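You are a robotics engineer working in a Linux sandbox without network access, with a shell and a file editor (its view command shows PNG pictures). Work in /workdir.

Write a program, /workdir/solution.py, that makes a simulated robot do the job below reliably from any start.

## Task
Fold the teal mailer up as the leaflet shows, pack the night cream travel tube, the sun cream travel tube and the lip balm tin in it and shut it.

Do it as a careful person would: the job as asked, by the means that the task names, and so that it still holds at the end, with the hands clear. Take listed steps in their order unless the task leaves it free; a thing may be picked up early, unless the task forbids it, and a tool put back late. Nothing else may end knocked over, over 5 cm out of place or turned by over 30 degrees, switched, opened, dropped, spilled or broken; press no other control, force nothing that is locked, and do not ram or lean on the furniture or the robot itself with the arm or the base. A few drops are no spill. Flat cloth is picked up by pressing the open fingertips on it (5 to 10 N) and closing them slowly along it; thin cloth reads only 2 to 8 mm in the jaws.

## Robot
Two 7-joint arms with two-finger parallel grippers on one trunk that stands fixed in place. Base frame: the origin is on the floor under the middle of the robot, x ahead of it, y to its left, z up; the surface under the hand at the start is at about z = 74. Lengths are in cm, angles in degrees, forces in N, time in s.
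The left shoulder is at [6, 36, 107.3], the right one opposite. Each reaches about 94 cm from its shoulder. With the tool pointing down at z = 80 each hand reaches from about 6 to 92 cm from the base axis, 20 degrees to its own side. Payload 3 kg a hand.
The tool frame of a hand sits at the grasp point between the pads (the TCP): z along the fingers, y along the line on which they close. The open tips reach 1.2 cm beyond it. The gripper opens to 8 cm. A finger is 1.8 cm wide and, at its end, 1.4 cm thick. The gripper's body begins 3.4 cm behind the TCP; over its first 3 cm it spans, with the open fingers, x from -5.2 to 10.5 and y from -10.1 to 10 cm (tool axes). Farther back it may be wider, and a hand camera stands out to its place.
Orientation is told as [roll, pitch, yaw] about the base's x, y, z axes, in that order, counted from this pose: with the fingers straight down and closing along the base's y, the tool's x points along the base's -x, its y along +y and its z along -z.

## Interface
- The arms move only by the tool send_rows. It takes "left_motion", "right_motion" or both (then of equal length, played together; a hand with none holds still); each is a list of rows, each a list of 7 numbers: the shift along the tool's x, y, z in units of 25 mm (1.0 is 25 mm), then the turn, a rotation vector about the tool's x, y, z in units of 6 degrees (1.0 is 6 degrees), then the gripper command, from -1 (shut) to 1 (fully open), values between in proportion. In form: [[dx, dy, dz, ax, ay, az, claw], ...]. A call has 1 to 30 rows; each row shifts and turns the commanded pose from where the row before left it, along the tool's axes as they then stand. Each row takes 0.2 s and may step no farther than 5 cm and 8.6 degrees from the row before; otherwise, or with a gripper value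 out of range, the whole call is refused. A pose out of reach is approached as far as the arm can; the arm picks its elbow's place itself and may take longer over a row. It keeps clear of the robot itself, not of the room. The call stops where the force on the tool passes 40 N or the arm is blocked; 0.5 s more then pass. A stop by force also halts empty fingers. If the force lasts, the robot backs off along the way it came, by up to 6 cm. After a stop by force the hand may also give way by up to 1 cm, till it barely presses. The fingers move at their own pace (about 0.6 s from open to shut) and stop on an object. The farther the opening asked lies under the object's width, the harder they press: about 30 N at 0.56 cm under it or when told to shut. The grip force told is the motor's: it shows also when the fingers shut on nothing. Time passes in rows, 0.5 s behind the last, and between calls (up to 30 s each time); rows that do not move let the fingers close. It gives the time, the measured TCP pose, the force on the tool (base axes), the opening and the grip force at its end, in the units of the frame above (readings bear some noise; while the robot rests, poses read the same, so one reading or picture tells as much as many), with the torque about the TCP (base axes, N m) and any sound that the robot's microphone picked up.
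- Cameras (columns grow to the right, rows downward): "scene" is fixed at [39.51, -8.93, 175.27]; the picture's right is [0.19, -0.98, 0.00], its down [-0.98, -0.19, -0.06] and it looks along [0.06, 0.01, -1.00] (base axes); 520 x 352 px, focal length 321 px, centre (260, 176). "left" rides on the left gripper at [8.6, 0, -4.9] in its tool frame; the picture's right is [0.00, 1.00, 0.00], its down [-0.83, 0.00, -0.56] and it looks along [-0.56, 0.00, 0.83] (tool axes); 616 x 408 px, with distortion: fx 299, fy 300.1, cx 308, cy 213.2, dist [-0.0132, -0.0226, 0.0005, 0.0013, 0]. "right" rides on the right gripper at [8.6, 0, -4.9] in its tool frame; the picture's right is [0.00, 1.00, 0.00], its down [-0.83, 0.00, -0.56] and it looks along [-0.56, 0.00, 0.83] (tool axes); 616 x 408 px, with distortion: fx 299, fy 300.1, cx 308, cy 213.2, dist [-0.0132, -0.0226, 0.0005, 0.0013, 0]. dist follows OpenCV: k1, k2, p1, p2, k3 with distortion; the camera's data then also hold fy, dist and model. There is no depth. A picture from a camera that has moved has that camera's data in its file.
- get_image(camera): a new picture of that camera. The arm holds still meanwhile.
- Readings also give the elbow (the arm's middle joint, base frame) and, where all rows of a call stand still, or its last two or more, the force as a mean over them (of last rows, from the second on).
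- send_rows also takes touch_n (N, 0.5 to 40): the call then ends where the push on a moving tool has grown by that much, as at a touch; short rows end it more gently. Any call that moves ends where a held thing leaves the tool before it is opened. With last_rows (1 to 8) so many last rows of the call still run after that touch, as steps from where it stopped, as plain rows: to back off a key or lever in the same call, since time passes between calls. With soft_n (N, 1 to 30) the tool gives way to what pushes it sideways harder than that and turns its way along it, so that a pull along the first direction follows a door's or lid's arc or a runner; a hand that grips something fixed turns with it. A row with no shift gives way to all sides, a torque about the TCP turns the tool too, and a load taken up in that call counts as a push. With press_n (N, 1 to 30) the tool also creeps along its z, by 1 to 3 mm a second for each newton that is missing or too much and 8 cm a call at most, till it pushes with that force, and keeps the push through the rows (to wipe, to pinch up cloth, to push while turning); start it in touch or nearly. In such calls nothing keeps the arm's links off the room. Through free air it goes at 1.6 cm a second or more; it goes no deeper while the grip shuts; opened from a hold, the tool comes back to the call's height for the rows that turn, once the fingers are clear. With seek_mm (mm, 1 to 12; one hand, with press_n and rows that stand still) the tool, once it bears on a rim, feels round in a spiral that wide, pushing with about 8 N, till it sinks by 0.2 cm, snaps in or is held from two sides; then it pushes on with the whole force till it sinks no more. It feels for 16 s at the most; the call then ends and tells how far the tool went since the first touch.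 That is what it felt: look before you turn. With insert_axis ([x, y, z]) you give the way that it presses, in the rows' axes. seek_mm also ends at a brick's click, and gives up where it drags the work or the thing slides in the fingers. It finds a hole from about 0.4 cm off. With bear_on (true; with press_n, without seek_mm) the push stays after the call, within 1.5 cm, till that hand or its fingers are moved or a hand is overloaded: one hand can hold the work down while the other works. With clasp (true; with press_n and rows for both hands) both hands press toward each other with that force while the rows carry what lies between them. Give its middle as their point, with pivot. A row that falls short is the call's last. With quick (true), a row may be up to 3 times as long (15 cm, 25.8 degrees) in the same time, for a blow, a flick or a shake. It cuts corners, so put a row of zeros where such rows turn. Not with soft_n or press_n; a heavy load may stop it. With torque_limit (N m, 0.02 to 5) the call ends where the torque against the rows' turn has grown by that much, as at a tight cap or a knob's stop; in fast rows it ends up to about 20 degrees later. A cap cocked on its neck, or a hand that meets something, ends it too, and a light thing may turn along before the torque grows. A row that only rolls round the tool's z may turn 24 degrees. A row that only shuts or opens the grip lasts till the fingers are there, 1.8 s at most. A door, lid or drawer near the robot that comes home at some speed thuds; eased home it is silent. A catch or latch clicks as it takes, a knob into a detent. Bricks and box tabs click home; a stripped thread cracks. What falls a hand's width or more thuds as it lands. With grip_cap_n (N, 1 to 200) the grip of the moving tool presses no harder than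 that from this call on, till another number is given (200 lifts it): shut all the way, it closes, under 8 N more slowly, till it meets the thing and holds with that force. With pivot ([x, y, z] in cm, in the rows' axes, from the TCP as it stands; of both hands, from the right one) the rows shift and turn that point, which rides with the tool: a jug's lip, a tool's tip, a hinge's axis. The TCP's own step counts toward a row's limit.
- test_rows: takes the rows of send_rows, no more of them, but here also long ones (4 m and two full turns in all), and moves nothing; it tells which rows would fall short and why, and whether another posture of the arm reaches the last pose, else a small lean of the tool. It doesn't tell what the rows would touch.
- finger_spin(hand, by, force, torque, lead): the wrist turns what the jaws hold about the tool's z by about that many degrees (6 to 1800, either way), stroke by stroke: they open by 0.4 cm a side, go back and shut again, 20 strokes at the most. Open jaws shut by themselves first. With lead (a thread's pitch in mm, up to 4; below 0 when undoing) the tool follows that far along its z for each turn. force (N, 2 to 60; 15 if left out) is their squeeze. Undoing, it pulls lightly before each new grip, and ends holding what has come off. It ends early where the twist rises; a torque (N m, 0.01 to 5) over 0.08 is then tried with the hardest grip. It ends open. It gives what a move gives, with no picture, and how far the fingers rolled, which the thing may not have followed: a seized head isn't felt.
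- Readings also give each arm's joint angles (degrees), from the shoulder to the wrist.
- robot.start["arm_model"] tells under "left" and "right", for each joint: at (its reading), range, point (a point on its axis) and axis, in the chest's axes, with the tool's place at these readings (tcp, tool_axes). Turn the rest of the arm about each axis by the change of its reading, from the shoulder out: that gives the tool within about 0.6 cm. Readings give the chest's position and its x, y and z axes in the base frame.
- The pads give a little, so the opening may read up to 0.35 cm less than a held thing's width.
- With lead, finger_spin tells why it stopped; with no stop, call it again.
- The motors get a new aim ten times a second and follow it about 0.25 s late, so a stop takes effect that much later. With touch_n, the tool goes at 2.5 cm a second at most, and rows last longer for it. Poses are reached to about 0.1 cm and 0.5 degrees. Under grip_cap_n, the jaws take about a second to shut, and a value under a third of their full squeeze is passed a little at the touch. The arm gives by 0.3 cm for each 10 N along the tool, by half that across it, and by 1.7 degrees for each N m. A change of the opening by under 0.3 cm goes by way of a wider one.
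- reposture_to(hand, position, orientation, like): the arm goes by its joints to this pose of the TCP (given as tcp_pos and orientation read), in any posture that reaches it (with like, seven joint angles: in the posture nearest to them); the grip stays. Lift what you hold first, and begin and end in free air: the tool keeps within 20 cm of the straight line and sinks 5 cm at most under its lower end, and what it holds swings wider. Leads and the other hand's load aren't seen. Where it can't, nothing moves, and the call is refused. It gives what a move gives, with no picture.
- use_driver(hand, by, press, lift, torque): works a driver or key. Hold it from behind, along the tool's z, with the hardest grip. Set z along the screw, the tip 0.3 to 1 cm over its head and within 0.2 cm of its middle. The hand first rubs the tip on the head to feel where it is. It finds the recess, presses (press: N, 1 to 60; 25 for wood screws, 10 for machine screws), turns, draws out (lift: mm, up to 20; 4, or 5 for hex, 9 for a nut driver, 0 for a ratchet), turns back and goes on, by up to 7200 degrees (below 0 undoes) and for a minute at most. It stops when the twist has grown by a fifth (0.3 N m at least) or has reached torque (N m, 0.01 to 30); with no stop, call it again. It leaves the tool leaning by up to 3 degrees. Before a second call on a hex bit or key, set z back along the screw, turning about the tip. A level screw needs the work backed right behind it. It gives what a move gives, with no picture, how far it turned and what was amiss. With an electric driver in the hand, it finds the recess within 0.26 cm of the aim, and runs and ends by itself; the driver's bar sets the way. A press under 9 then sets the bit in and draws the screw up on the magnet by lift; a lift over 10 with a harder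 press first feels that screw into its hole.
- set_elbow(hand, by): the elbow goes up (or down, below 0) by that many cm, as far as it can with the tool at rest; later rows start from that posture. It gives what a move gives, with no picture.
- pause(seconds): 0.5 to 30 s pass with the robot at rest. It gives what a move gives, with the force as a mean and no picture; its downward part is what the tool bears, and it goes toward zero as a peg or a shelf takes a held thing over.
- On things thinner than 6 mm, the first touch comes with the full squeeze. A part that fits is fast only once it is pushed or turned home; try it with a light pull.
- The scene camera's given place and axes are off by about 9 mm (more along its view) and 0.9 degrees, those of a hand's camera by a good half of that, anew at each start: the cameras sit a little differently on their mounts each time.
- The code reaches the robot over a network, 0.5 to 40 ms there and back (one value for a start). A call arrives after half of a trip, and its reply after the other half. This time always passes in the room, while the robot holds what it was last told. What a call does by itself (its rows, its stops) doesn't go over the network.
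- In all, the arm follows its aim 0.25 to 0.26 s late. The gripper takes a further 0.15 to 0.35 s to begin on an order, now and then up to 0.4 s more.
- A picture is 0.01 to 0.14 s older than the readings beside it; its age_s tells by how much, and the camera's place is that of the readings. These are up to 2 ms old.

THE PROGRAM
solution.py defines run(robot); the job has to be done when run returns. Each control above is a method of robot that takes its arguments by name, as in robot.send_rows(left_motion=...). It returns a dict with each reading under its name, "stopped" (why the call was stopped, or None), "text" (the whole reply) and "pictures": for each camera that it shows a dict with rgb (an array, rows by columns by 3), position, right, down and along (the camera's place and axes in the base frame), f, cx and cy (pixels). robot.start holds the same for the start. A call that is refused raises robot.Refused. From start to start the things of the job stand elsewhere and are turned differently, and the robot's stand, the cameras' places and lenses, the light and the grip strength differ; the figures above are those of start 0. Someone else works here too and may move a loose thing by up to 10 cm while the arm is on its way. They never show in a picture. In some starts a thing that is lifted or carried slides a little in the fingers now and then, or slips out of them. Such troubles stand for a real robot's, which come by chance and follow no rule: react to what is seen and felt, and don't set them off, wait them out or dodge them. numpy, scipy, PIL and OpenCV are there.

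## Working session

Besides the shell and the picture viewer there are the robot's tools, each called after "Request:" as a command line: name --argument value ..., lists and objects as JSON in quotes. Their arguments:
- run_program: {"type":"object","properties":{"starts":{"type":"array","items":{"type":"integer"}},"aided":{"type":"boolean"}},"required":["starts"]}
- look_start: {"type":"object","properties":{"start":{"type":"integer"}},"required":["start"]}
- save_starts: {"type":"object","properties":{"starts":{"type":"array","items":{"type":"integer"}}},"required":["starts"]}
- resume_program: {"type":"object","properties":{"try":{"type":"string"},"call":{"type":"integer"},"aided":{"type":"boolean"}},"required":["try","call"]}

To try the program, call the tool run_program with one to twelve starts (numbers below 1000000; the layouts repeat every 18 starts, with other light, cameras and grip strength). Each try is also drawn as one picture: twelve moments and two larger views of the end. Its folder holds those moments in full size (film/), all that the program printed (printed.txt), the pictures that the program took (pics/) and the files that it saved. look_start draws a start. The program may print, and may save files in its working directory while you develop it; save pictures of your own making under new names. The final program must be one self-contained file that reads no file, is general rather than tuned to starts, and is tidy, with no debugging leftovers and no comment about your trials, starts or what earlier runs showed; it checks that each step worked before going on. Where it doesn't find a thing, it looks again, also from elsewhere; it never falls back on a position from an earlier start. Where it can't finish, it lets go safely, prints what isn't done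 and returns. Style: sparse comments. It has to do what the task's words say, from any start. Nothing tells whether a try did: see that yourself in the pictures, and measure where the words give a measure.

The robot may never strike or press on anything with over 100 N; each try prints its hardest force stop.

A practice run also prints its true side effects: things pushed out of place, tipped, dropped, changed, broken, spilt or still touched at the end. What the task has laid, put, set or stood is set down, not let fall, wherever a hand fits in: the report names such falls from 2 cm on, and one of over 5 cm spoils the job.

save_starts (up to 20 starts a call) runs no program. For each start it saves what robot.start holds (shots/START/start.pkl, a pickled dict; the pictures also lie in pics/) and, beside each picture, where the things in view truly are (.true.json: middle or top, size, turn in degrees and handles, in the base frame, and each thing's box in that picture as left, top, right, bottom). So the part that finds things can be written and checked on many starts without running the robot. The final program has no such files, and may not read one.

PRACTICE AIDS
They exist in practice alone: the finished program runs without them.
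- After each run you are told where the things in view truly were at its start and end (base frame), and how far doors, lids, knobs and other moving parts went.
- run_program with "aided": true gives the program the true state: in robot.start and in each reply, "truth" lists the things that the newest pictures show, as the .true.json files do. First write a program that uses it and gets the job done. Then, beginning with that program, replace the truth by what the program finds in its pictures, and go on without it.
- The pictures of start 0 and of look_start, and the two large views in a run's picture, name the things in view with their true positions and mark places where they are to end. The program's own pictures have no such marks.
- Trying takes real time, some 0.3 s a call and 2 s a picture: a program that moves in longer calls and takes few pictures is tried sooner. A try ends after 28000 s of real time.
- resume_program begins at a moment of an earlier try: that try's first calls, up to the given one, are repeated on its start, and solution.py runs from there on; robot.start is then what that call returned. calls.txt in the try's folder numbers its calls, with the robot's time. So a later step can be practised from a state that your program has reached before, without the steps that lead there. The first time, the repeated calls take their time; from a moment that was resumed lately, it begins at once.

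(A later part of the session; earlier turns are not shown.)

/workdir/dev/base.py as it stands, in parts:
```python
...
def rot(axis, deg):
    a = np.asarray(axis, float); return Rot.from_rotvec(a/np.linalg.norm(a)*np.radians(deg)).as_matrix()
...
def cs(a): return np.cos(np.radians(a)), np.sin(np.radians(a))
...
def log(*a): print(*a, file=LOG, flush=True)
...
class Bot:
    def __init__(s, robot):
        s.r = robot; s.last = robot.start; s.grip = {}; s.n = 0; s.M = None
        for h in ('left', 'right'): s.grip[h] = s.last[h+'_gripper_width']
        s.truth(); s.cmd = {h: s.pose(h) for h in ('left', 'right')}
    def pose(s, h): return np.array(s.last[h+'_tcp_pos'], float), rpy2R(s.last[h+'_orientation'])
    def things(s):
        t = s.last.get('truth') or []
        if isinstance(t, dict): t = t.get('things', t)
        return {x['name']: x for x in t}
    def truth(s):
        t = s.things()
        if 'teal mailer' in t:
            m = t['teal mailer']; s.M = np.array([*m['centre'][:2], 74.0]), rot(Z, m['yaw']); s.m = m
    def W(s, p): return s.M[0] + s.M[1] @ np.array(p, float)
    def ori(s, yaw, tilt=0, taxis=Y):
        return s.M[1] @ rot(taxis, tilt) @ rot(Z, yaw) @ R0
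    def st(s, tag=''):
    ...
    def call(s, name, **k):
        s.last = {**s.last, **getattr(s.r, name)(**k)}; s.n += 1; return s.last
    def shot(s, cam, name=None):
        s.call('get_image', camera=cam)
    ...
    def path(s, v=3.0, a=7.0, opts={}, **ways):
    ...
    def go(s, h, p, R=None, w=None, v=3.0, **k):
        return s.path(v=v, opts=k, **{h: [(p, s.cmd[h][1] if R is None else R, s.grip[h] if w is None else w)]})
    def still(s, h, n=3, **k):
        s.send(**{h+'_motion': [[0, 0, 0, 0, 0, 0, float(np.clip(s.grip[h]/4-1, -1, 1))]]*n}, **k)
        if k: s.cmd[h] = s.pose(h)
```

```bash
cd /workdir; dev/l 500; dev/m
```

```text
/workdir/runs/007_start12/
[0]  t=0.0 l:[-17.12  11.95  30.71] f[-0.1 -0.5 -0.6] w8.0 r:[ 18.93 -27.98  25.5 ] f[0.5 0.  0.4] w7.99 M[55.5, -6.1, 74.1],-40,0 
[1] above t=5.0 l:[0.08 3.65 1.89] f[-0.7  0.1  0.5] w7.0 r:[ -0.   -13.55   2.05] f[-1.1 -0.3 -0.1] w4.0 M[55.5, -6.1, 74.1],-40,0 
[2] press t=7.1 l:[0.23 3.69 1.5 ] f[-2.   1.1 14.5] w7.01 r:[ -0.01 -13.56   2.06] f[ 0.5  0.2 -0.1] w4.0 M[55.6, -6.2, 74.1],-40,0 
[3] low t=8.4 l:[0.23 3.69 1.5 ] f[-2.1  0.7 13.8] w7.01 r:[  0.05 -12.62   1.33] f[-0.4 -0.3 -0.4] w4.0 M[55.6, -6.2, 74.1],-40,0 
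[4] touch edge t=11.2 l:[0.23 3.69 1.5 ] f[-2.5  0.8 14.3] w7.01 r:[ -0.08 -12.09   1.27] f[ 0.1 -0.7 -0.2] w4.0 M[55.6, -6.2, 74.1],-40,0  STOP:stopped in row 12 (right hand): the force on the tool changed by as much as was asked; the commanded pose now lies on the row's line, as far along as the tool got
[5] 0 t=11.9 l:[0.23 3.69 1.5 ] f[-1.6  1.1 13.4] w7.01 r:[ -0.05 -12.06   1.27] f[-0.9 -3.1  0.5] w3.98 M[55.6, -6.2, 74.1],-40,0 
[7] 30 t=14.8 l:[0.24 3.7  1.5 ] f[-2.4  1.1 13.2] w7.04 r:[  0.08 -11.14   4.07] f[ 0.6 -0.3  0.4] w3.98 M[55.6, -6.2, 74.1],-40,0 F=1
[8] 45 t=16.6 l:[0.24 3.7  1.5 ] f[-2.5  0.2 14.8] w7.04 r:[  0.01 -10.3    5.25] f[0.  0.3 0.1] w3.98 M[55.6, -6.2, 74.1],-40,0 F=1
[10] 60 t=18.3 l:[0.24 3.7  1.5 ] f[-3.1  1.2 13.7] w7.04 r:[ 0.1  -9.29  6.12] f[ 0.4 -0.6 -0.4] w3.98 M[55.6, -6.2, 74.1],-40,0 F=1
[11] released t=19.2 l:[0.24 3.7  1.5 ] f[-0.7  1.  15.7] w7.04 r:[  0.02 -13.25   5.98] f[ 0.1 -0.2 -0.9] w3.98 M[55.6, -6.2, 74.1],-40,0 F=1
[13] at 75 t=21.5 l:[0.2  3.81 1.55] f[-0.2  1.2  0.1] w6.98 r:[ -0.07 -11.86   1.38] f[-0.5  0.6  0. ] w3.98 M[56.1, -5.5, 74.1],-41,0 
[14] released t=22.6 l:[0.22 3.76 1.53] f[ 0.9  0.1 -0.3] w6.98 r:[  0.07 -13.09   3.24] f[ 0.7  0.1 -1. ] w3.98 M[56.1, -5.5, 74.1],-41,0 
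[15] 5 s t=28.1 l:[0.24 3.75 1.53] f[-0.5 -0.4  0.5] w6.98 r:[  0.08 -13.07   3.23] f[ 0.3 -0.7 -0.7] w3.98 M[56.1, -5.5, 74.1],-41,0 
[17] at 90 t=31.2 l:[0.24 3.75 1.54] f[-0.1  0.4 -0.5] w6.98 r:[-0.03 -6.83  3.32] f[-0.2 -0.1  0.1] w3.98 M[56.4, -5.2, 74.1],-40,0 
[18] released t=33.2 l:[0.24 3.76 1.53] f[-0.4 -0.2  0.1] w6.98 r:[ -0.01 -13.02   3.31] f[-0.1  0.2  0. ] w3.98 M[56.4, -5.2, 74.1],-40,0 
[19] 5 s t=38.7 l:[0.24 3.74 1.53] f[-0.9 -1.   0. ] w6.98 r:[  0.01 -13.03   3.32] f[-0.1 -1.1  0.3] w3.98 M[56.4, -5.2, 74.1],-40,0 
[21] at 110 t=42.8 l:[0.22 4.27 1.54] f[ 1.1 10.5 -1.5] w6.97 r:[ 0.03 -5.95  4.69] f[ -2.1 -11.5   3.1] w3.98 M[56.5, -5.2, 74.1],-40,0 
[22] released t=44.9 l:[0.22 3.76 1.53] f[-0.3 -0.4 -0.1] w6.98 r:[ -0.02 -13.16   4.7 ] f[ 0.2  0.1 -0.4] w3.98 M[56.5, -5.2, 74.2],-40,0 
[23] 5 s t=50.4 l:[0.22 3.75 1.53] f[-0.3 -0.6  0.4] w6.98 r:[ -0.02 -13.18   4.67] f[ 0.2  0.2 -0.7] w3.98 M[56.5, -5.2, 74.1],-40,0 
[25] at 130 t=54.1 l:[0.24 4.23 1.55] f[ 0.1 10.3 -0.3] w6.98 r:[ 0.06 -5.98  4.76] f[ -0.  -10.1   0.5] w3.98 M[56.8, -4.8, 74.1],-40,0 
[26] released t=56.3 l:[0.24 3.75 1.53] f[ 0.7  0.9 -0.2] w6.98 r:[  0.01 -12.83   4.69] f[-0.8 -0.5  0.3] w3.98 M[56.8, -4.9, 74.1],-40,0 
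[27] 5 s t=61.8 l:[0.24 3.75 1.52] f[ 0.4 -0.5 -0.3] w6.98 r:[ -0.01 -12.79   4.68] f[-0.3  0.5 -0.3] w3.98 M[56.8, -4.9, 74.1],-40,0 
[29] at 150 t=65.3 l:[0.2  4.29 1.54] f[-1.8 10.4  0.6] w6.98 r:[ 0.04 -6.01  3.76] f[  0.7 -10.6   2.5] w3.98 M[56.9, -4.8, 74.1],-40,0 
[30] released t=67.2 l:[0.22 3.74 1.53] f[-0.2  0.1  0.7] w6.98 r:[  0.08 -12.69   3.65] f[ 0.   0.6 -0.1] w3.98 M[56.8, -4.9, 74.1],-40,0 
[31] 5 s t=72.7 l:[0.23 3.73 1.53] f[-0.7  0.1 -0.5] w6.98 r:[  0.05 -12.68   3.63] f[-0.  -0.3  1.2] w3.98 M[56.8, -4.9, 74.1],-40,0 
[33]  t=72.7 l:[0.23 3.73 1.53] f[-0.7  0.1 -0.5] w6.98 r:[  0.05 -12.68   3.63] f[-0.  -0.3  1.2] w3.98 M[56.8, -4.9, 74.1],-40,0 
```

View /workdir/pics/m.png

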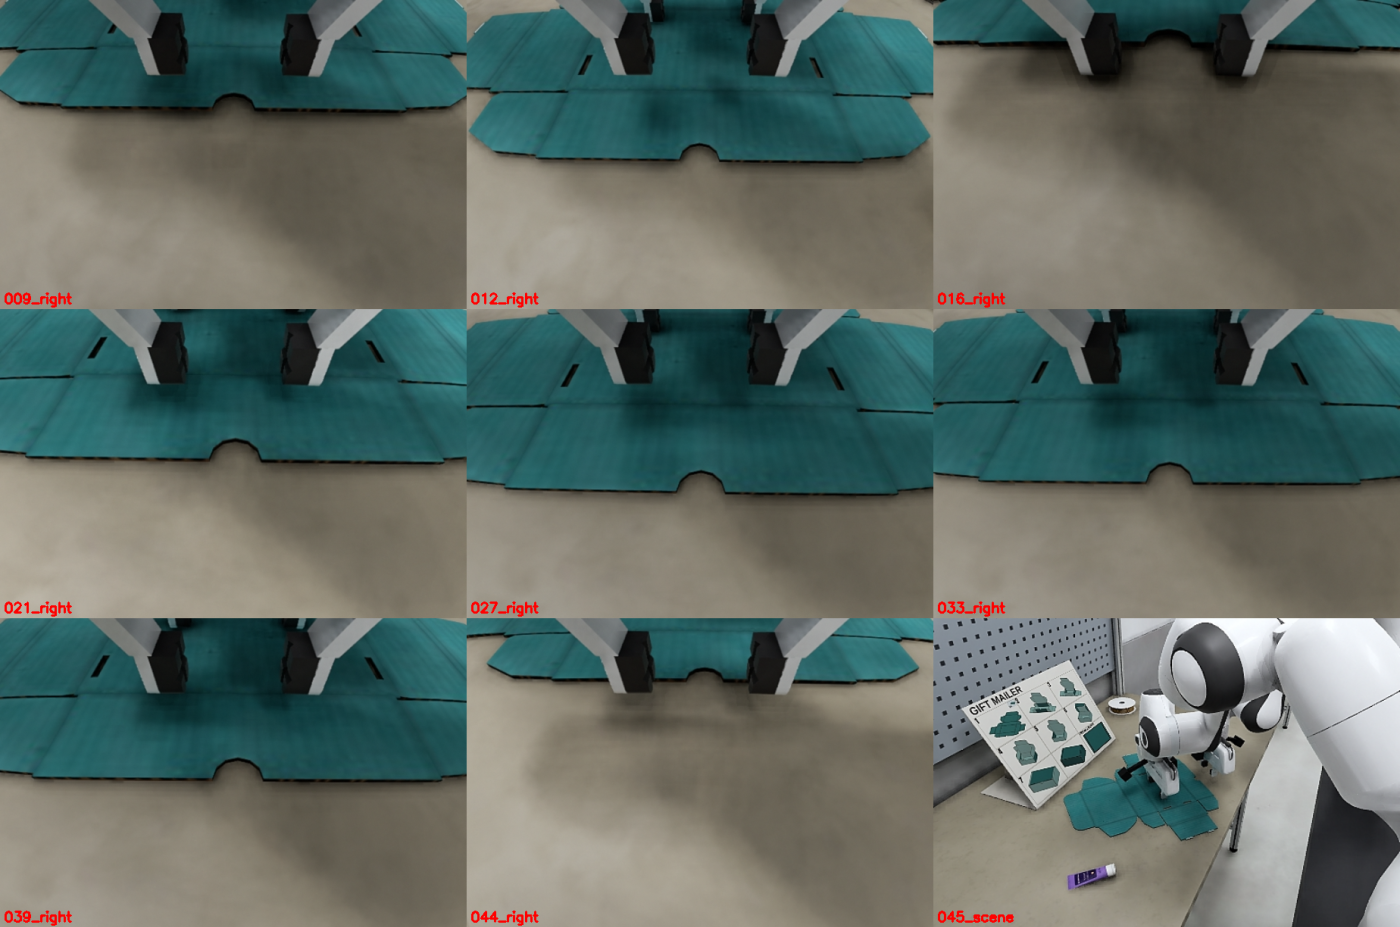

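```bash
cd /workdir; cat > dev/t.py <<'EOF'
def run(robot):
    b = Bot(robot); b.st()
    b.grip={'left':7,'right':4}
    h='right'; R=b.ori(90)
    y0 = (b.M[1].T@(b.pose(h)[0]-b.M[0]))[1]
    L=5.45
    o=dict(press_n=6, insert_axis=[-1,0,0])
    b.still(h,5,**o); b.st('pressed')
    a0=0
    for a in (2,4,6,9,12,16,20,25,30,35,40,45,50):
        d=np.array([0,L*(cs(a0)[0]-cs(a)[0]),L*(cs(a)[1]-cs(a0)[1])]); a0=a
        b.go(h,b.cmd[h][0]+b.M[1]@d,v=0.1,**o); b.st('a%d'%a)
        if a in (9,30): b.shot(h)
        if abs(b.things()['teal mailer front wall']['now']-a)>15: break
    b.shot(h)
EOF
cat dev/base.py dev/t.py > solution.py
```

```text
(no output)
```

Request:
resume_program --try "007_start12" --call 4 --aided true

```text
start 12: the program ran to its end; ended at 19 s after 9 calls; force stops 0; side effects: gift box is still touched; picture: runs/008_start12/film.png
truly, at the start (base frame, cm): teal mailer middle [55.5, -6.1, 74.1], turned -40.0 degrees; night cream travel tube middle [56.7, 30.5, 74.8], turned -50.0 degrees; teal mailer inside top [55.8, -5.8, 74.3], turned -40.0 degrees; sun cream travel tube middle [59.4, -28.4, 74.8], turned -99.0 degrees; lip balm tin middle [58.0, -37.9, 74.9], turned -2.0 degrees; teal mailer left back ear middle [52.1, 7.6, 74.1], turned to 0.0 degrees (shut 90.0, open 0.0); teal mailer left lid wing middle [58.5, 13.2, 74.1], turned to 0.0 degrees (shut 90.0, open 0.0); teal mailer left inner wall middle [41.6, 5.6, 74.1], turned to 0.0 degrees (shut 90.0, open 0.0); teal mailer left wall top middle [43.9, 3.7, 74.1], turned to 0.0 degrees (shut 90.0, open 0.0); teal mailer right front ear middle [58.9, -19.9, 74.1], turned to -0.0 degrees (shut 90.0, open 0.0); teal mailer left outer wall middle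 [46.3, 1.7, 74.1], turned to -0.0 degrees (shut 90.0, open 0.0); teal mailer back wall middle [60.9, 0.3, 74.1], turned to -0.0 degrees (shut 90.0, open 0.0); teal mailer lid middle [66.3, 6.6, 74.1], turned to -0.0 degrees (shut 90.0, open 0.0); teal mailer left front ear middle [41.4, -5.0, 74.1], turned to -0.0 degrees (shut 90.0, open 0.0); teal mailer front wall middle [50.1, -12.5, 74.1], turned to 0.0 degrees (shut 90.0, open 0.0); teal mailer tuck flap middle [71.3, 12.6, 74.1], turned to -0.0 degrees (shut 90.0, open 0.0)
truly, at the end (base frame, cm): teal mailer middle [55.7, -6.2, 74.1], turned -40.0 degrees; night cream travel tube middle [56.7, 30.5, 74.8], turned -50.0 degrees; teal mailer inside top [55.9, -5.8, 74.3], turned -40.0 degrees; sun cream travel tube middle [59.4, -28.4, 74.8], turned -99.0 degrees; teal mailer front wall middle [50.3, -12.6, 74.2], turned to 0.1 degrees (shut 90.0, open 0.0); teal mailer back wall middle [61.1, 0.3, 74.2], turned to 0.0 degrees (shut 90.0, open 0.0); teal mailer left front ear middle [41.6, -5.1, 74.2], turned to 0.0 degrees (shut 90.0, open 0.0); teal mailer right front ear middle [59.1, -19.9, 74.2], turned to 0.0 degrees (shut 90.0, open 0.0); teal mailer right back ear middle [69.8, -7.2, 74.2], turned to 0.0 degrees (shut 90.0, open 0.0); teal mailer left back ear middle [52.2, 7.6, 74.2], turned to 0.0 degrees (shut 90.0, open 0.0); teal mailer right outer wall middle [64.9, -13.9, 74.2], turned to 0.0 degrees (shut 90.0, open 0.0); teal mailer left outer wall middle [46.4, 1.6, 74.2], turned to 0.0 degrees (shut 90.0, open 0.0); teal mailer lid middle [66.4, 6.6, 74.2], turned to -0.0 degrees (shut 90.0, open 0.0); teal mailer right wall top middle [67.3, -15.9, 74.2], turned to -0.0 degrees (shut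 90.0, open 0.0); teal mailer left wall top middle [44.1, 3.6, 74.2], turned to -0.0 degrees (shut 90.0, open 0.0); teal mailer right lid wing middle [74.3, 0.1, 74.2], turned to -0.0 degrees (shut 90.0, open 0.0)
truly, parts that move: teal mailer left back ear turns from 90 (shut) to 0 (open) degrees: 0 at the start, 0 to 0 on the way, 0 at the end; teal mailer left lid wing turns from 90 (shut) to 0 (open) degrees: 0 at the start, 0 to 0 on the way, 0 at the end; teal mailer left inner wall turns from 90 (shut) to 0 (open) degrees: 0 at the start, 0 to 0 on the way, 0 at the end; teal mailer left wall top turns from 90 (shut) to 0 (open) degrees: 0 at the start, 0 to 0 on the way, -0 at the end; teal mailer right front ear turns from 90 (shut) to 0 (open) degrees: -0 at the start, -0 to -0 on the way, 0 at the end; teal mailer left outer wall turns from 90 (shut) to 0 (open) degrees: -0 at the start, -0 to -0 on the way, 0 at the end; teal mailer back wall turns from 90 (shut) to 0 (open) degrees: -0 at the start, -0 to 0.1 on the way, 0 at the end; teal mailer lid turns from 90 (shut) to 0 (open) degrees: -0 at the start, -0 to -0 on the way, -0 at the end
```

```bash
cd /workdir; dev/l 500; dev/m
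```

```text
/workdir/runs/008_start12/
[0]  t=11.2 l:[0.07 3.7  1.52] f[-3.3  0.9 14.2] w7.04 r:[ -0.22 -12.06   1.28] f[-0.8 -0.1 -0.1] w4.0 M[55.6, -6.2, 74.1],-40,0  STOP:stopped in row 12 (right hand): the force on the tool changed by as much as was asked; the commanded pose now lies on the row's line, as far along as the tool got
[1] pressed t=12.7 l:[0.08 3.73 1.52] f[-3.8  0.9 15.5] w7.0 r:[ -0.18 -12.     1.27] f[ 0.6 -5.   2.3] w4.0 M[55.6, -6.2, 74.1],-40,0 
[2] a2 t=13.6 l:[0.09 3.75 1.52] f[-3.7  0.8 17.1] w7.0 r:[ -0.17 -12.     1.43] f[ 1.  -4.6  0.5] w3.99 M[55.6, -6.2, 74.1],-40,0 F=1
[3] a4 t=14.5 l:[0.09 3.75 1.52] f[-2.8  1.  15.9] w7.0 r:[ -0.15 -11.98   1.51] f[ 0.7 -7.1 -1.2] w3.99 M[55.6, -6.2, 74.1],-40,0 F=2
[4] a6 t=15.4 l:[0.13 3.78 1.52] f[-2.7  1.1 15.1] w7.0 r:[ -0.14 -11.94   1.74] f[ 0.9 -6.4 -2.6] w3.99 M[55.6, -6.2, 74.1],-40,0 F=5
[5] a9 t=16.5 l:[0.14 3.8  1.52] f[-3.1  1.6 17. ] w7.0 r:[ -0.17 -11.9    1.99] f[ 0.9 -4.8 -0.7] w3.99 M[55.7, -6.2, 74.1],-40,0 F=6
[7] a12 t=17.7 l:[0.14 3.81 1.52] f[-3.2  2.1 15.7] w7.0 r:[ -0.2  -11.63   2.42] f[-0.5 -0.8 -0.1] w4.0 M[55.7, -6.2, 74.1],-40,0 
[8] a16 t=19.0 l:[0.15 3.81 1.52] f[-2.3  1.3 14.6] w7.0 r:[ -0.22 -10.76   2.8 ] f[ 0.4 -0.  -0.5] w4.0 M[55.7, -6.2, 74.1],-40,0 
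```

```bash
cd /workdir; cat > dev/t.py <<'EOF'
def run(robot):
    b = Bot(robot); b.st()
    b.grip={'left':7,'right':4}
    h='right'; R=b.ori(90)
    b.still('left', 5, press_n=26, bear_on=True); b.st('press')
    L=5.45
    F=lambda: b.things()['teal mailer front wall']['now']
    for N,tilt,step in ((6,0,5),(12,0,2.5),(12,1,2.5)):
        log('--',N,tilt,step)
        b.truth()
        b.path(v=1,right=[(b.W([0,-12.6,3]),R),(b.W([0,-12.6,1.6]),R)]); b.go(h,b.W([0,-12.2,1.32]),v=0.2)
        o=dict(press_n=N, insert_axis=[-1,0,0])
        b.still(h,6,**o); b.st('pressed')
        p0,Rr=b.cmd[h]; tip=np.array([-0.9,0,1.2]); c0=p0+Rr@tip
        def P(a):
            Ra=b.ori(90,tilt*a,X); return c0+b.M[1]@[0,L*(1-cs(a)[0]),L*cs(a)[1]]-Ra@tip,Ra
        b.path(opts=o,right=[P(a) for a in np.arange(step,20.1,step)]); b.st('20')
        if F()>10:
            b.shot(h)
            b.path(opts={},right=[P(a) for a in np.arange(20+step,40.1,step)]); b.st('40')
            b.still(h,10); b.st('40')
            b.shot(h)
            b.go(h,b.cmd[h][0]+b.M[1]@[0,-3,0],v=0.5); b.st('released')
            break
EOF
cat dev/base.py dev/t.py > solution.py
```

```text
(no output)
```

Request:
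resume_program --try "007_start12" --call 3 --aided true

```text
start 12: the program ran to its end; ended at 28 s after 14 calls; force stops 0; side effects: gift box is still touched; picture: runs/009_start12/film.png
truly, at the start (base frame, cm): teal mailer middle [55.5, -6.1, 74.1], turned -40.0 degrees; night cream travel tube middle [56.7, 30.5, 74.8], turned -50.0 degrees; teal mailer inside top [55.8, -5.8, 74.3], turned -40.0 degrees; sun cream travel tube middle [59.4, -28.4, 74.8], turned -99.0 degrees; lip balm tin middle [58.0, -37.9, 74.9], turned -2.0 degrees; teal mailer left back ear middle [52.1, 7.6, 74.1], turned to 0.0 degrees (shut 90.0, open 0.0); teal mailer left lid wing middle [58.5, 13.2, 74.1], turned to 0.0 degrees (shut 90.0, open 0.0); teal mailer left inner wall middle [41.6, 5.6, 74.1], turned to 0.0 degrees (shut 90.0, open 0.0); teal mailer left wall top middle [43.9, 3.7, 74.1], turned to 0.0 degrees (shut 90.0, open 0.0); teal mailer right front ear middle [58.9, -19.9, 74.1], turned to -0.0 degrees (shut 90.0, open 0.0); teal mailer left outer wall middle [46.3, 1.7, 74.1], turned to -0.0 degrees (shut 90.0, open 0.0); teal mailer back wall middle [60.9, 0.3, 74.1], turned to -0.0 degrees (shut 90.0, open 0.0); teal mailer lid middle [66.3, 6.6, 74.1], turned to -0.0 degrees (shut 90.0, open 0.0); teal mailer left front ear middle [41.4, -5.0, 74.1], turned to -0.0 degrees (shut 90.0, open 0.0); teal mailer front wall middle [50.1, -12.5, 74.1], turned to 0.0 degrees (shut 90.0, open 0.0); teal mailer tuck flap middle [71.3, 12.6, 74.1], turned to -0.0 degrees (shut 90.0, open 0.0)
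truly, at the end (base frame, cm): teal mailer middle [55.8, -6.1, 74.1], turned -40.0 degrees; night cream travel tube middle [56.7, 30.5, 74.8], turned -50.0 degrees; teal mailer inside top [56.1, -5.8, 74.3], turned -40.0 degrees; sun cream travel tube middle [59.4, -28.4, 74.8], turned -99.0 degrees; teal mailer back wall middle [61.2, 0.3, 74.1], turned to 0.0 degrees (shut 90.0, open 0.0); teal mailer front wall middle [50.4, -12.5, 74.2], turned to 0.4 degrees (shut 90.0, open 0.0); teal mailer right back ear middle [69.9, -7.2, 74.2], turned to 0.0 degrees (shut 90.0, open 0.0); teal mailer left back ear middle [52.4, 7.6, 74.2], turned to 0.0 degrees (shut 90.0, open 0.0); teal mailer right outer wall middle [65.0, -13.9, 74.1], turned to 0.0 degrees (shut 90.0, open 0.0); teal mailer left outer wall middle [46.5, 1.7, 74.2], turned to 0.0 degrees (shut 90.0, open 0.0); teal mailer lid middle [66.5, 6.6, 74.2], turned to -0.0 degrees (shut 90.0, open 0.0); teal mailer left front ear middle [41.7, -5.1, 74.2], turned to 0.0 degrees (shut 90.0, open 0.0); teal mailer right front ear middle [59.2, -19.9, 74.2], turned to 0.0 degrees (shut 90.0, open 0.0); teal mailer right wall top middle [67.4, -15.9, 74.2], turned to -0.0 degrees (shut 90.0, open 0.0); teal mailer left wall top middle [44.2, 3.7, 74.2], turned to -0.0 degrees (shut 90.0, open 0.0); teal mailer right lid wing middle [74.4, 0.1, 74.2], turned to -0.0 degrees (shut 90.0, open 0.0)
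truly, parts that move: teal mailer left back ear turns from 90 (shut) to 0 (open) degrees: 0 at the start, 0 to 0 on the way, 0 at the end; teal mailer left lid wing turns from 90 (shut) to 0 (open) degrees: 0 at the start, 0 to 0 on the way, 0 at the end; teal mailer left inner wall turns from 90 (shut) to 0 (open) degrees: 0 at the start, 0 to 0 on the way, 0 at the end; teal mailer left wall top turns from 90 (shut) to 0 (open) degrees: 0 at the start, 0 to 0 on the way, -0 at the end; teal mailer right front ear turns from 90 (shut) to 0 (open) degrees: -0 at the start, -0 to -0 on the way, 0 at the end; teal mailer left outer wall turns from 90 (shut) to 0 (open) degrees: -0 at the start, -0 to -0 on the way, 0 at the end; teal mailer back wall turns from 90 (shut) to 0 (open) degrees: -0 at the start, -0 to 0.1 on the way, 0 at the end; teal mailer lid turns from 90 (shut) to 0 (open) degrees: -0 at the start, -0 to -0 on the way, -0 at the end
```

```bash
cd /workdir; dev/l 500; dev/m
```

```text
/workdir/runs/009_start12/
[0]  t=8.4 l:[0.07 3.7  1.52] f[-3.2  1.1 14.1] w7.04 r:[ -0.11 -12.6    1.32] f[-0.8 -0.  -0.2] w4.0 M[55.6, -6.2, 74.1],-40,0 
[1] press t=9.9 l:[0.07 3.7  1.51] f[-8.1  0.6 24.2] w7.04 r:[ -0.14 -12.6    1.35] f[-0.3 -0.1  0.2] w4.0 M[55.6, -6.2, 74.1],-40,0 
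-- 6 0 5
[4] pressed t=14.0 l:[0.09 3.7  1.51] f[-9.   0.5 26.8] w7.04 r:[ -0.07 -12.02   1.29] f[ 1.6 -6.5  0.1] w4.0 M[55.6, -6.2, 74.1],-40,0 
[5] 20 t=15.3 l:[0.15 3.73 1.49] f[-7.3  1.4 25. ] w7.04 r:[ -0.06 -11.55   3.19] f[-1.6  0.4  0. ] w4.0 M[55.6, -6.2, 74.1],-40,0 
-- 12 0 2.5
[8] pressed t=19.4 l:[0.21 3.81 1.49] f[-4.2  2.2 24.4] w7.0 r:[  0.   -11.89   1.3 ] f[  0.9 -12.6   4.1] w4.0 M[55.7, -6.2, 74.1],-40,0 
[9] 20 t=21.6 l:[0.23 3.9  1.52] f[-4.1  3.1 26.7] w7.0 r:[  0.01 -11.6    2.98] f[ 0.2 -9.7 -0.1] w4.0 M[55.8, -6.1, 74.1],-40,0 F=16
[11] 40 t=23.7 l:[0.23 3.9  1.52] f[-3.7  2.  25.7] w7.0 r:[  0.02 -10.2    5.13] f[-0.2 -0.1 -1. ] w4.0 M[55.8, -6.1, 74.1],-40,0 
[12] 40 t=26.2 l:[0.23 3.89 1.52] f[-3.9  3.1 26.5] w7.0 r:[  0.02 -10.22   5.11] f[-0.8 -0.9  0.3] w4.0 M[55.8, -6.1, 74.1],-40,0 
[14] released t=27.9 l:[0.23 3.89 1.52] f[-4.2  3.9 26.4] w7.0 r:[ -0.11 -13.2    5.07] f[-0.7  1.4 -0.4] w4.0 M[55.8, -6.1, 74.1],-40,0 
```

```bash
cd /workdir; ls runs/009_start12/pics runs/008_start12/pics; python3 -c "
import cv2,glob,numpy as np
f=sorted(glob.glob('runs/009_start12/pics/*right.png'))[-2]
a=cv2.imread(f)[::-1,::-1][:170,120:500]
b=cv2.imread('runs/007_start12/pics/016_right.png')[::-1,::-1][:170,120:500]
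o=np.vstack([a,b]); o=(255*(o/255.)**0.55).astype('u1')
cv2.imwrite('pics/m.png',cv2.resize(o,None,fx=3,fy=3,interpolation=cv2.INTER_CUBIC))"
```

```text
runs/008_start12/pics:
012_right.json
012_right.png
016_right.json
016_right.png

runs/009_start12/pics:
016_right.json
016_right.png
020_right.json
020_right.png
```

View /workdir/pics/m.png

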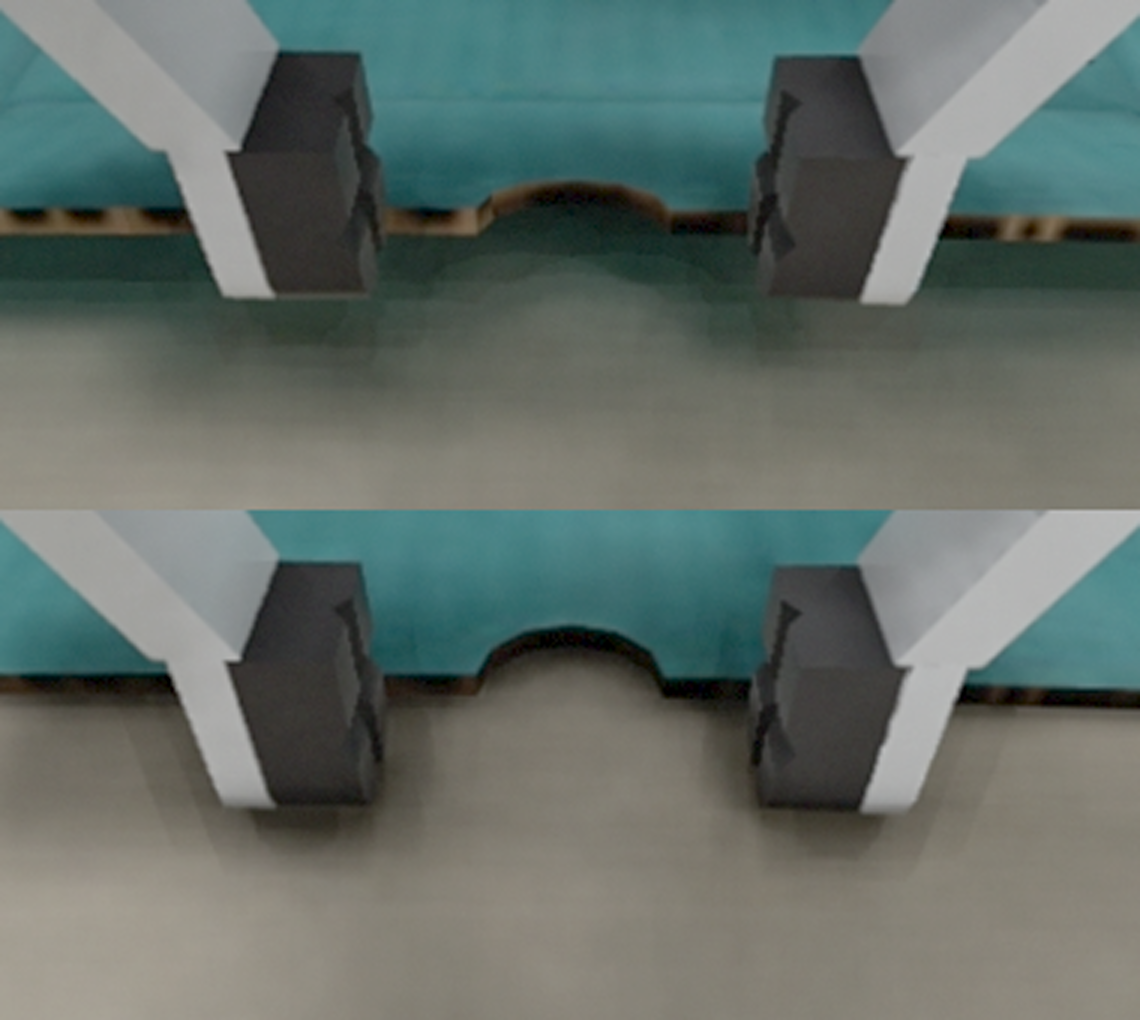

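```bash
cd /workdir; cat > dev/t.py <<'EOF'
def run(robot):
    b = Bot(robot); b.st()
    b.grip={'left':7,'right':6}
    h='right'; R=b.ori(90); M=b.M[1]
    b.still('left', 5, press_n=24, bear_on=True); b.st('press')
    L=5.45
    F=lambda: b.things()['teal mailer front wall']['now']
    def O(yaw,roll): return M@rot(Z,yaw)@rot(Y,-roll)@M.T@R
    A=np.array([-0.9,-3.7,1.2]); B=np.array([-0.9,3.7,1.2])
    b.go(h,b.W([0,-12.4,1.3]),O(1.5,0),v=0.2)
    o=dict(press_n=10, insert_axis=[-1,0,0])
    b.still(h,6,**o); b.st('pressed')
    p0,Rr=b.cmd[h]; c0=p0+Rr@A
    def P(a,yaw,roll,pt,c0):
        Ra=O(yaw,roll); return c0+M@[0,L*(1-cs(a)[0]),L*cs(a)[1]]-Ra@pt,Ra
    ws=[P(a,1.5,np.degrees(np.arcsin(L*cs(a)[1]/7.4))*0.85,A,c0) for a in (2,4,6,8,10)]
    ws+=[P(10,y,6.2,A,c0+M@[0,-max(0,-y)*0.13,0]) for y in (0.5,-0.5,-1.5,-2.5)]
    b.path(opts=o,right=ws); b.st('handed'); b.shot(h)
    p0,Rr=b.cmd[h]; c1=p0+Rr@B-M@[0,L*(1-cs(10)[0]),L*cs(10)[1]]
    o=dict(press_n=6, insert_axis=[-1,0,0])
    b.path(opts=o,right=[P(a,-2.5,6.2*(20-a)/10,B,c1) for a in (12,14,16,18,20)]+[P(22,-1,0,B,c1),P(24,0,0,B,c1)]); b.st('24'); b.shot(h)
    for a in (30,35,40):
        b.path(opts=o,right=[P(a,0,0,B,c1)],v=0.2); b.st('a%d'%a)
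    z=b.cmd[h][0][2]-74
    for y in (-10,-9.5,-9,-8.5,-8,-7.5,-7):
        b.go(h,b.W([0,y,z]),R,v=0.2); b.still(h,5); b.st('y')
    b.shot(h)
    for y in (-7.5,-8,-8.5,-9,-10,-11,-13):
        b.go(h,b.W([0,y,z]),R,v=0.2); b.still(h,5); b.st('y')
    b.call('pause',seconds=10); b.st('10 s'); b.shot(h)
EOF
cat dev/base.py dev/t.py > solution.py
```

```text
(no output)
```

Request:
resume_program --try "007_start12" --call 3 --aided true

```text
start 12: the program ran to its end; ended at 69 s after 41 calls; force stops 1, the hardest at 40 N; side effects: gift box is still touched; picture: runs/010_start12/film.png
truly, at the start (base frame, cm): teal mailer middle [55.5, -6.1, 74.1], turned -40.0 degrees; night cream travel tube middle [56.7, 30.5, 74.8], turned -50.0 degrees; teal mailer inside top [55.8, -5.8, 74.3], turned -40.0 degrees; sun cream travel tube middle [59.4, -28.4, 74.8], turned -99.0 degrees; lip balm tin middle [58.0, -37.9, 74.9], turned -2.0 degrees; teal mailer left back ear middle [52.1, 7.6, 74.1], turned to 0.0 degrees (shut 90.0, open 0.0); teal mailer left lid wing middle [58.5, 13.2, 74.1], turned to 0.0 degrees (shut 90.0, open 0.0); teal mailer left inner wall middle [41.6, 5.6, 74.1], turned to 0.0 degrees (shut 90.0, open 0.0); teal mailer left wall top middle [43.9, 3.7, 74.1], turned to 0.0 degrees (shut 90.0, open 0.0); teal mailer right front ear middle [58.9, -19.9, 74.1], turned to -0.0 degrees (shut 90.0, open 0.0); teal mailer left outer wall middle [46.3, 1.7, 74.1], turned to -0.0 degrees (shut 90.0, open 0.0); teal mailer back wall middle [60.9, 0.3, 74.1], turned to -0.0 degrees (shut 90.0, open 0.0); teal mailer lid middle [66.3, 6.6, 74.1], turned to -0.0 degrees (shut 90.0, open 0.0); teal mailer left front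 ear middle [41.4, -5.0, 74.1], turned to -0.0 degrees (shut 90.0, open 0.0); teal mailer front wall middle [50.1, -12.5, 74.1], turned to 0.0 degrees (shut 90.0, open 0.0); teal mailer tuck flap middle [71.3, 12.6, 74.1], turned to -0.0 degrees (shut 90.0, open 0.0)
truly, at the end (base frame, cm): teal mailer middle [56.2, -5.8, 74.1], turned -40.0 degrees; night cream travel tube middle [56.7, 30.5, 74.8], turned -50.0 degrees; teal mailer inside top [56.4, -5.4, 74.3], turned -40.0 degrees; sun cream travel tube middle [59.4, -28.4, 74.8], turned -99.0 degrees; teal mailer back wall middle [61.6, 0.6, 74.1], turned to -0.0 degrees (shut 90.0, open 0.0); teal mailer front wall middle [50.7, -12.1, 74.2], turned to 1.2 degrees (shut 90.0, open 0.0); teal mailer left outer wall middle [47.0, 2.1, 74.2], turned to 0.0 degrees (shut 90.0, open 0.0); teal mailer right outer wall middle [65.4, -13.6, 74.2], turned to 0.0 degrees (shut 90.0, open 0.0); teal mailer left back ear middle [52.8, 8.0, 74.2], turned to 0.0 degrees (shut 90.0, open 0.0); teal mailer right back ear middle [70.3, -6.9, 74.2], turned to 0.0 degrees (shut 90.0, open 0.0); teal mailer left front ear middle [42.1, -4.6, 74.2], turned to -0.0 degrees (shut 90.0, open 0.0); teal mailer right front ear middle [59.5, -19.5, 74.2], turned to -0.0 degrees (shut 90.0, open 0.0); teal mailer lid middle [67.0, 6.9, 74.1], turned to 0.0 degrees (shut 90.0, open 0.0); teal mailer left wall top middle [44.6, 4.1, 74.2], turned to -0.0 degrees (shut 90.0, open 0.0); teal mailer right wall top middle [67.7, -15.6, 74.2], turned to -0.0 degrees (shut 90.0, open 0.0); teal mailer left lid wing middle [59.3, 13.6, 74.2], turned to 0.0 degrees (shut 90.0, open 0.0)
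truly, parts that move: teal mailer left back ear turns from 90 (shut) to 0 (open) degrees: 0 at the start, 0 to 0 on the way, 0 at the end; teal mailer left lid wing turns from 90 (shut) to 0 (open) degrees: 0 at the start, 0 to 0 on the way, 0 at the end; teal mailer left inner wall turns from 90 (shut) to 0 (open) degrees: 0 at the start, 0 to 0 on the way, 0 at the end; teal mailer left wall top turns from 90 (shut) to 0 (open) degrees: 0 at the start, 0 to 0 on the way, -0 at the end; teal mailer right front ear turns from 90 (shut) to 0 (open) degrees: -0 at the start, -0 to -0 on the way, -0 at the end; teal mailer left outer wall turns from 90 (shut) to 0 (open) degrees: -0 at the start, -0 to -0 on the way, 0 at the end; teal mailer back wall turns from 90 (shut) to 0 (open) degrees: -0 at the start, -0 to -0 on the way, -0 at the end; teal mailer lid turns from 90 (shut) to 0 (open) degrees: -0 at the start, -0 to -0 on the way, 0 at the end
```

```bash
cd /workdir; dev/l 500; dev/m
```

```text
/workdir/runs/010_start12/
[0]  t=8.4 l:[0.07 3.7  1.52] f[-3.2  1.1 14.1] w7.04 r:[ -0.11 -12.6    1.32] f[-0.8 -0.  -0.2] w4.0 M[55.6, -6.2, 74.1],-40,0 
[1] press t=9.9 l:[0.07 3.7  1.51] f[-8.   0.7 24.1] w7.04 r:[ -0.14 -12.61   1.35] f[-0.3 -0.1  0.2] w4.0 M[55.6, -6.2, 74.1],-40,0 
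[3] pressed t=12.5 l:[0.09 3.72 1.51] f[-6.9  1.8 23.7] w7.04 r:[ -0.01 -12.06   1.31] f[ 0.1 -9.8  4.4] w5.99 M[55.6, -6.2, 74.1],-40,0 
[4] handed t=13.6 l:[0.15 3.81 1.53] f[-1.5  1.   2.6] w7.0 r:[  0.05 -11.96   1.32] f[-0.1  1.   0. ] w5.99 M[55.7, -6.0, 74.1],-40,0 F=1 STOP:stopped in row 3 (left hand): the force on the tool passed its limit at 40 N (the readings are from after the stop); the commanded pose is now the measured one
[6] 24 t=15.5 l:[0.17 3.8  1.53] f[ 0.5 -0.3  0.1] w7.0 r:[  0.15 -10.54   2.59] f[-0.5  0.4  0.6] w5.99 M[56.1, -5.7, 74.1],-40,0 F=1
[8] a30 t=17.1 l:[0.17 3.81 1.53] f[-0.3 -1.3  1.4] w7.0 r:[ -0.01 -10.48   3.01] f[-0.  -0.4 -0.3] w5.99 M[56.1, -5.7, 74.1],-40,0 F=1
[9] a35 t=18.6 l:[0.16 3.8  1.54] f[ 0.8 -0.2  0.7] w7.0 r:[  0.09 -10.13   3.48] f[ 0.6 -0.8  0.5] w5.99 M[56.1, -5.7, 74.1],-40,0 F=1
[10] a40 t=20.1 l:[0.17 3.81 1.53] f[-0.6 -0.1  2.1] w7.0 r:[ 0.05 -9.91  3.82] f[-1.  -0.6 -0.5] w5.99 M[56.1, -5.7, 74.2],-40,0 F=1
[12] y t=22.3 l:[0.17 3.81 1.53] f[ 0.2 -0.5  0.6] w7.0 r:[-0.03 -9.97  3.81] f[ 0.2 -1.2 -0.3] w5.99 M[56.1, -5.7, 74.1],-40,0 F=1
[14] y t=24.9 l:[0.17 3.81 1.53] f[ 0.4 -0.   0.7] w7.0 r:[-0.08 -9.39  3.78] f[-0.4 -0.2 -0.5] w5.99 M[56.1, -5.7, 74.1],-40,0 F=1
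[16] y t=27.5 l:[0.16 3.8  1.53] f[-0.1 -1.4  0.5] w7.0 r:[-0.11 -8.91  3.75] f[ 0.  -0.8 -0.6] w5.99 M[56.1, -5.7, 74.1],-40,0 F=1
[18] y t=30.1 l:[0.16 3.8  1.53] f[0.9 0.1 0.7] w7.0 r:[ 0.02 -8.41  3.82] f[-0.2 -0.3  0.1] w5.99 M[56.1, -5.7, 74.1],-40,0 F=1
[20] y t=32.8 l:[0.17 3.81 1.53] f[ 0.4 -0.3  0. ] w7.0 r:[-0.03 -7.87  3.8 ] f[0.1 0.5 0.5] w5.99 M[56.1, -5.7, 74.1],-40,0 F=1
[22] y t=35.4 l:[0.16 3.8  1.53] f[ 0.   0.4 -0.3] w7.0 r:[-0.01 -7.37  3.89] f[ 0.8  0.5 -0.3] w5.99 M[56.1, -5.7, 74.1],-40,0 F=1
[24] y t=38.0 l:[0.17 3.81 1.53] f[-0.8  1.1  0.7] w7.0 r:[-0.05 -6.88  3.83] f[-0.2  0.2 -1.1] w5.99 M[56.2, -5.7, 74.1],-40,0 F=1
[27] y t=40.7 l:[0.17 3.8  1.53] f[ 0.2 -0.6  0. ] w7.0 r:[-0.05 -7.43  3.71] f[ 0.3 -0.1  0. ] w5.99 M[56.2, -5.7, 74.1],-40,0 F=1
[29] y t=43.3 l:[0.16 3.8  1.53] f[0.1 0.1 0.2] w7.0 r:[-0.01 -7.89  3.69] f[-0.5 -0.5 -0.3] w5.99 M[56.2, -5.7, 74.1],-40,0 F=1
[31] y t=45.9 l:[0.17 3.81 1.53] f[ 0.  -0.5  1.5] w7.0 r:[-0.05 -8.39  3.77] f[-0.1  0.   0.2] w5.99 M[56.2, -5.7, 74.1],-40,0 F=1
[33] y t=48.5 l:[0.16 3.8  1.53] f[ 0.1 -0.4  1. ] w7.0 r:[ 0.01 -8.93  3.77] f[-0.   0.5  0.2] w5.99 M[56.2, -5.7, 74.1],-40,0 F=1
[35] y t=51.7 l:[0.17 3.81 1.53] f[ 0.4 -1.   0.2] w7.0 r:[ 0.01 -9.97  3.74] f[ 0.7 -0.5 -0.6] w5.99 M[56.2, -5.7, 74.1],-40,0 F=1
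[37] y t=54.7 l:[0.16 3.8  1.53] f[ 1.  -0.3 -0.7] w7.0 r:[  0.01 -10.92   3.76] f[0.2 0.1 0.2] w5.99 M[56.2, -5.8, 74.1],-40,0 F=1
[39] y t=59.0 l:[0.17 3.81 1.53] f[0.  0.1 0.4] w7.0 r:[ -0.07 -12.92   3.83] f[-0.6  0.3 -1. ] w5.99 M[56.2, -5.8, 74.1],-40,0 F=1
[40] 10 s t=69.5 l:[0.16 3.8  1.53] f[0.4 0.3 0.5] w7.0 r:[ -0.08 -12.93   3.83] f[0.1 0.7 0.3] w5.99 M[56.2, -5.8, 74.1],-40,0 F=1
```

```bash
cd /workdir; python3 - <<'EOF'
s=open('dev/t.py').read()
s=s.replace("b.still('left', 5, press_n=24, bear_on=True); b.st('press')","")
s=s.replace("press_n=10,","press_n=8,").replace("b.W([0,-12.4,1.3])","b.W([0,-12.4,1.36])")
s=s.replace("b.st('handed'); b.shot(h)","b.st('handed'); b.shot(h)\n    if F()<4: return")
s=s.replace("b.st('24'); b.shot(h)","b.st('24'); b.shot(h)\n    if F()<10: return")
s=s.replace("b.go(h,b.W([0,y,z]),R,v=0.2); b.still(h,5); b.st('y')","b.path(v=0.2,right=[(b.W([0,y,z]),R)]*6); b.st('y')")
open('dev/t.py','w').write(s)
s=open('dev/base.py').read()
s=s.replace("for h in ('left', 'right'):\n            p = s.M","for h in getattr(s,'show',('left', 'right')):\n            p = s.M")
open('dev/base.py','w').write(s)
EOF
cat dev/base.py dev/t.py > solution.py
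```

```text
(no output)
```

Request:
resume_program --try "007_start12" --call 3 --aided true

```text
start 12: the program ran to its end; ended at 63 s after 26 calls; force stops 0; side effects: gift box is still touched; picture: runs/011_start12/film.png
truly, at the start (base frame, cm): teal mailer middle [55.5, -6.1, 74.1], turned -40.0 degrees; night cream travel tube middle [56.7, 30.5, 74.8], turned -50.0 degrees; teal mailer inside top [55.8, -5.8, 74.3], turned -40.0 degrees; sun cream travel tube middle [59.4, -28.4, 74.8], turned -99.0 degrees; lip balm tin middle [58.0, -37.9, 74.9], turned -2.0 degrees; teal mailer left back ear middle [52.1, 7.6, 74.1], turned to 0.0 degrees (shut 90.0, open 0.0); teal mailer left lid wing middle [58.5, 13.2, 74.1], turned to 0.0 degrees (shut 90.0, open 0.0); teal mailer left inner wall middle [41.6, 5.6, 74.1], turned to 0.0 degrees (shut 90.0, open 0.0); teal mailer left wall top middle [43.9, 3.7, 74.1], turned to 0.0 degrees (shut 90.0, open 0.0); teal mailer right front ear middle [58.9, -19.9, 74.1], turned to -0.0 degrees (shut 90.0, open 0.0); teal mailer left outer wall middle [46.3, 1.7, 74.1], turned to -0.0 degrees (shut 90.0, open 0.0); teal mailer back wall middle [60.9, 0.3, 74.1], turned to -0.0 degrees (shut 90.0, open 0.0); teal mailer lid middle [66.3, 6.6, 74.1], turned to -0.0 degrees (shut 90.0, open 0.0); teal mailer left front ear middle [41.4, -5.0, 74.1], turned to -0.0 degrees (shut 90.0, open 0.0); teal mailer front wall middle [50.1, -12.5, 74.1], turned to 0.0 degrees (shut 90.0, open 0.0); teal mailer tuck flap middle [71.3, 12.6, 74.1], turned to -0.0 degrees (shut 90.0, open 0.0)
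truly, at the end (base frame, cm): teal mailer middle [56.4, -5.4, 74.1], turned -40.0 degrees; night cream travel tube middle [56.7, 30.5, 74.8], turned -50.0 degrees; teal mailer inside top [56.7, -5.1, 74.3], turned -40.0 degrees; sun cream travel tube middle [59.4, -28.4, 74.8], turned -99.0 degrees; teal mailer back wall middle [61.8, 1.1, 74.2], turned to 0.1 degrees (shut 90.0, open 0.0); teal mailer front wall middle [51.5, -11.3, 75.9], turned to 40.3 degrees (shut 90.0, open 0.0); teal mailer right outer wall middle [65.7, -13.1, 74.2], turned to 0.0 degrees (shut 90.0, open 0.0); teal mailer left outer wall middle [47.2, 2.4, 74.2], turned to 0.3 degrees (shut 90.0, open 0.0); teal mailer right back ear middle [70.6, -6.4, 74.2], turned to 0.0 degrees (shut 90.0, open 0.0); teal mailer left back ear middle [52.9, 8.3, 74.2], turned to 0.1 degrees (shut 90.0, open 0.0); teal mailer left front ear middle [42.7, -3.9, 75.8], turned to -0.0 degrees (shut 90.0, open 0.0); teal mailer right front ear middle [60.4, -18.6, 75.8], turned to 0.0 degrees (shut 90.0, open 0.0); teal mailer lid middle [67.1, 7.4, 74.2], turned to -0.1 degrees (shut 90.0, open 0.0); teal mailer right wall top middle [68.1, -15.1, 74.2], turned to -0.0 degrees (shut 90.0, open 0.0); teal mailer left wall top middle [44.8, 4.3, 74.2], turned to -0.0 degrees (shut 90.0, open 0.0); teal mailer right lid wing middle [75.0, 0.9, 74.2], turned to -0.0 degrees (shut 90.0, open 0.0)
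truly, parts that move: teal mailer left back ear turns from 90 (shut) to 0 (open) degrees: 0 at the start, 0 to 0.1 on the way, 0.1 at the end; teal mailer left lid wing turns from 90 (shut) to 0 (open) degrees: 0 at the start, 0 to 0 on the way, 0 at the end; teal mailer left inner wall turns from 90 (shut) to 0 (open) degrees: 0 at the start, 0 to 0 on the way, 0 at the end; teal mailer left wall top turns from 90 (shut) to 0 (open) degrees: 0 at the start, 0 to 0 on the way, -0 at the end; teal mailer right front ear turns from 90 (shut) to 0 (open) degrees: -0 at the start, -0 to -0 on the way, 0 at the end; teal mailer left outer wall turns from 90 (shut) to 0 (open) degrees: -0 at the start, -0 to 0.4 on the way, 0.3 at the end; teal mailer back wall turns from 90 (shut) to 0 (open) degrees: -0 at the start, -0 to 3.9 on the way, 0.1 at the end; teal mailer lid turns from 90 (shut) to 0 (open) degrees: -0 at the start, -0.2 to -0 on the way, -0.1 at the end
```

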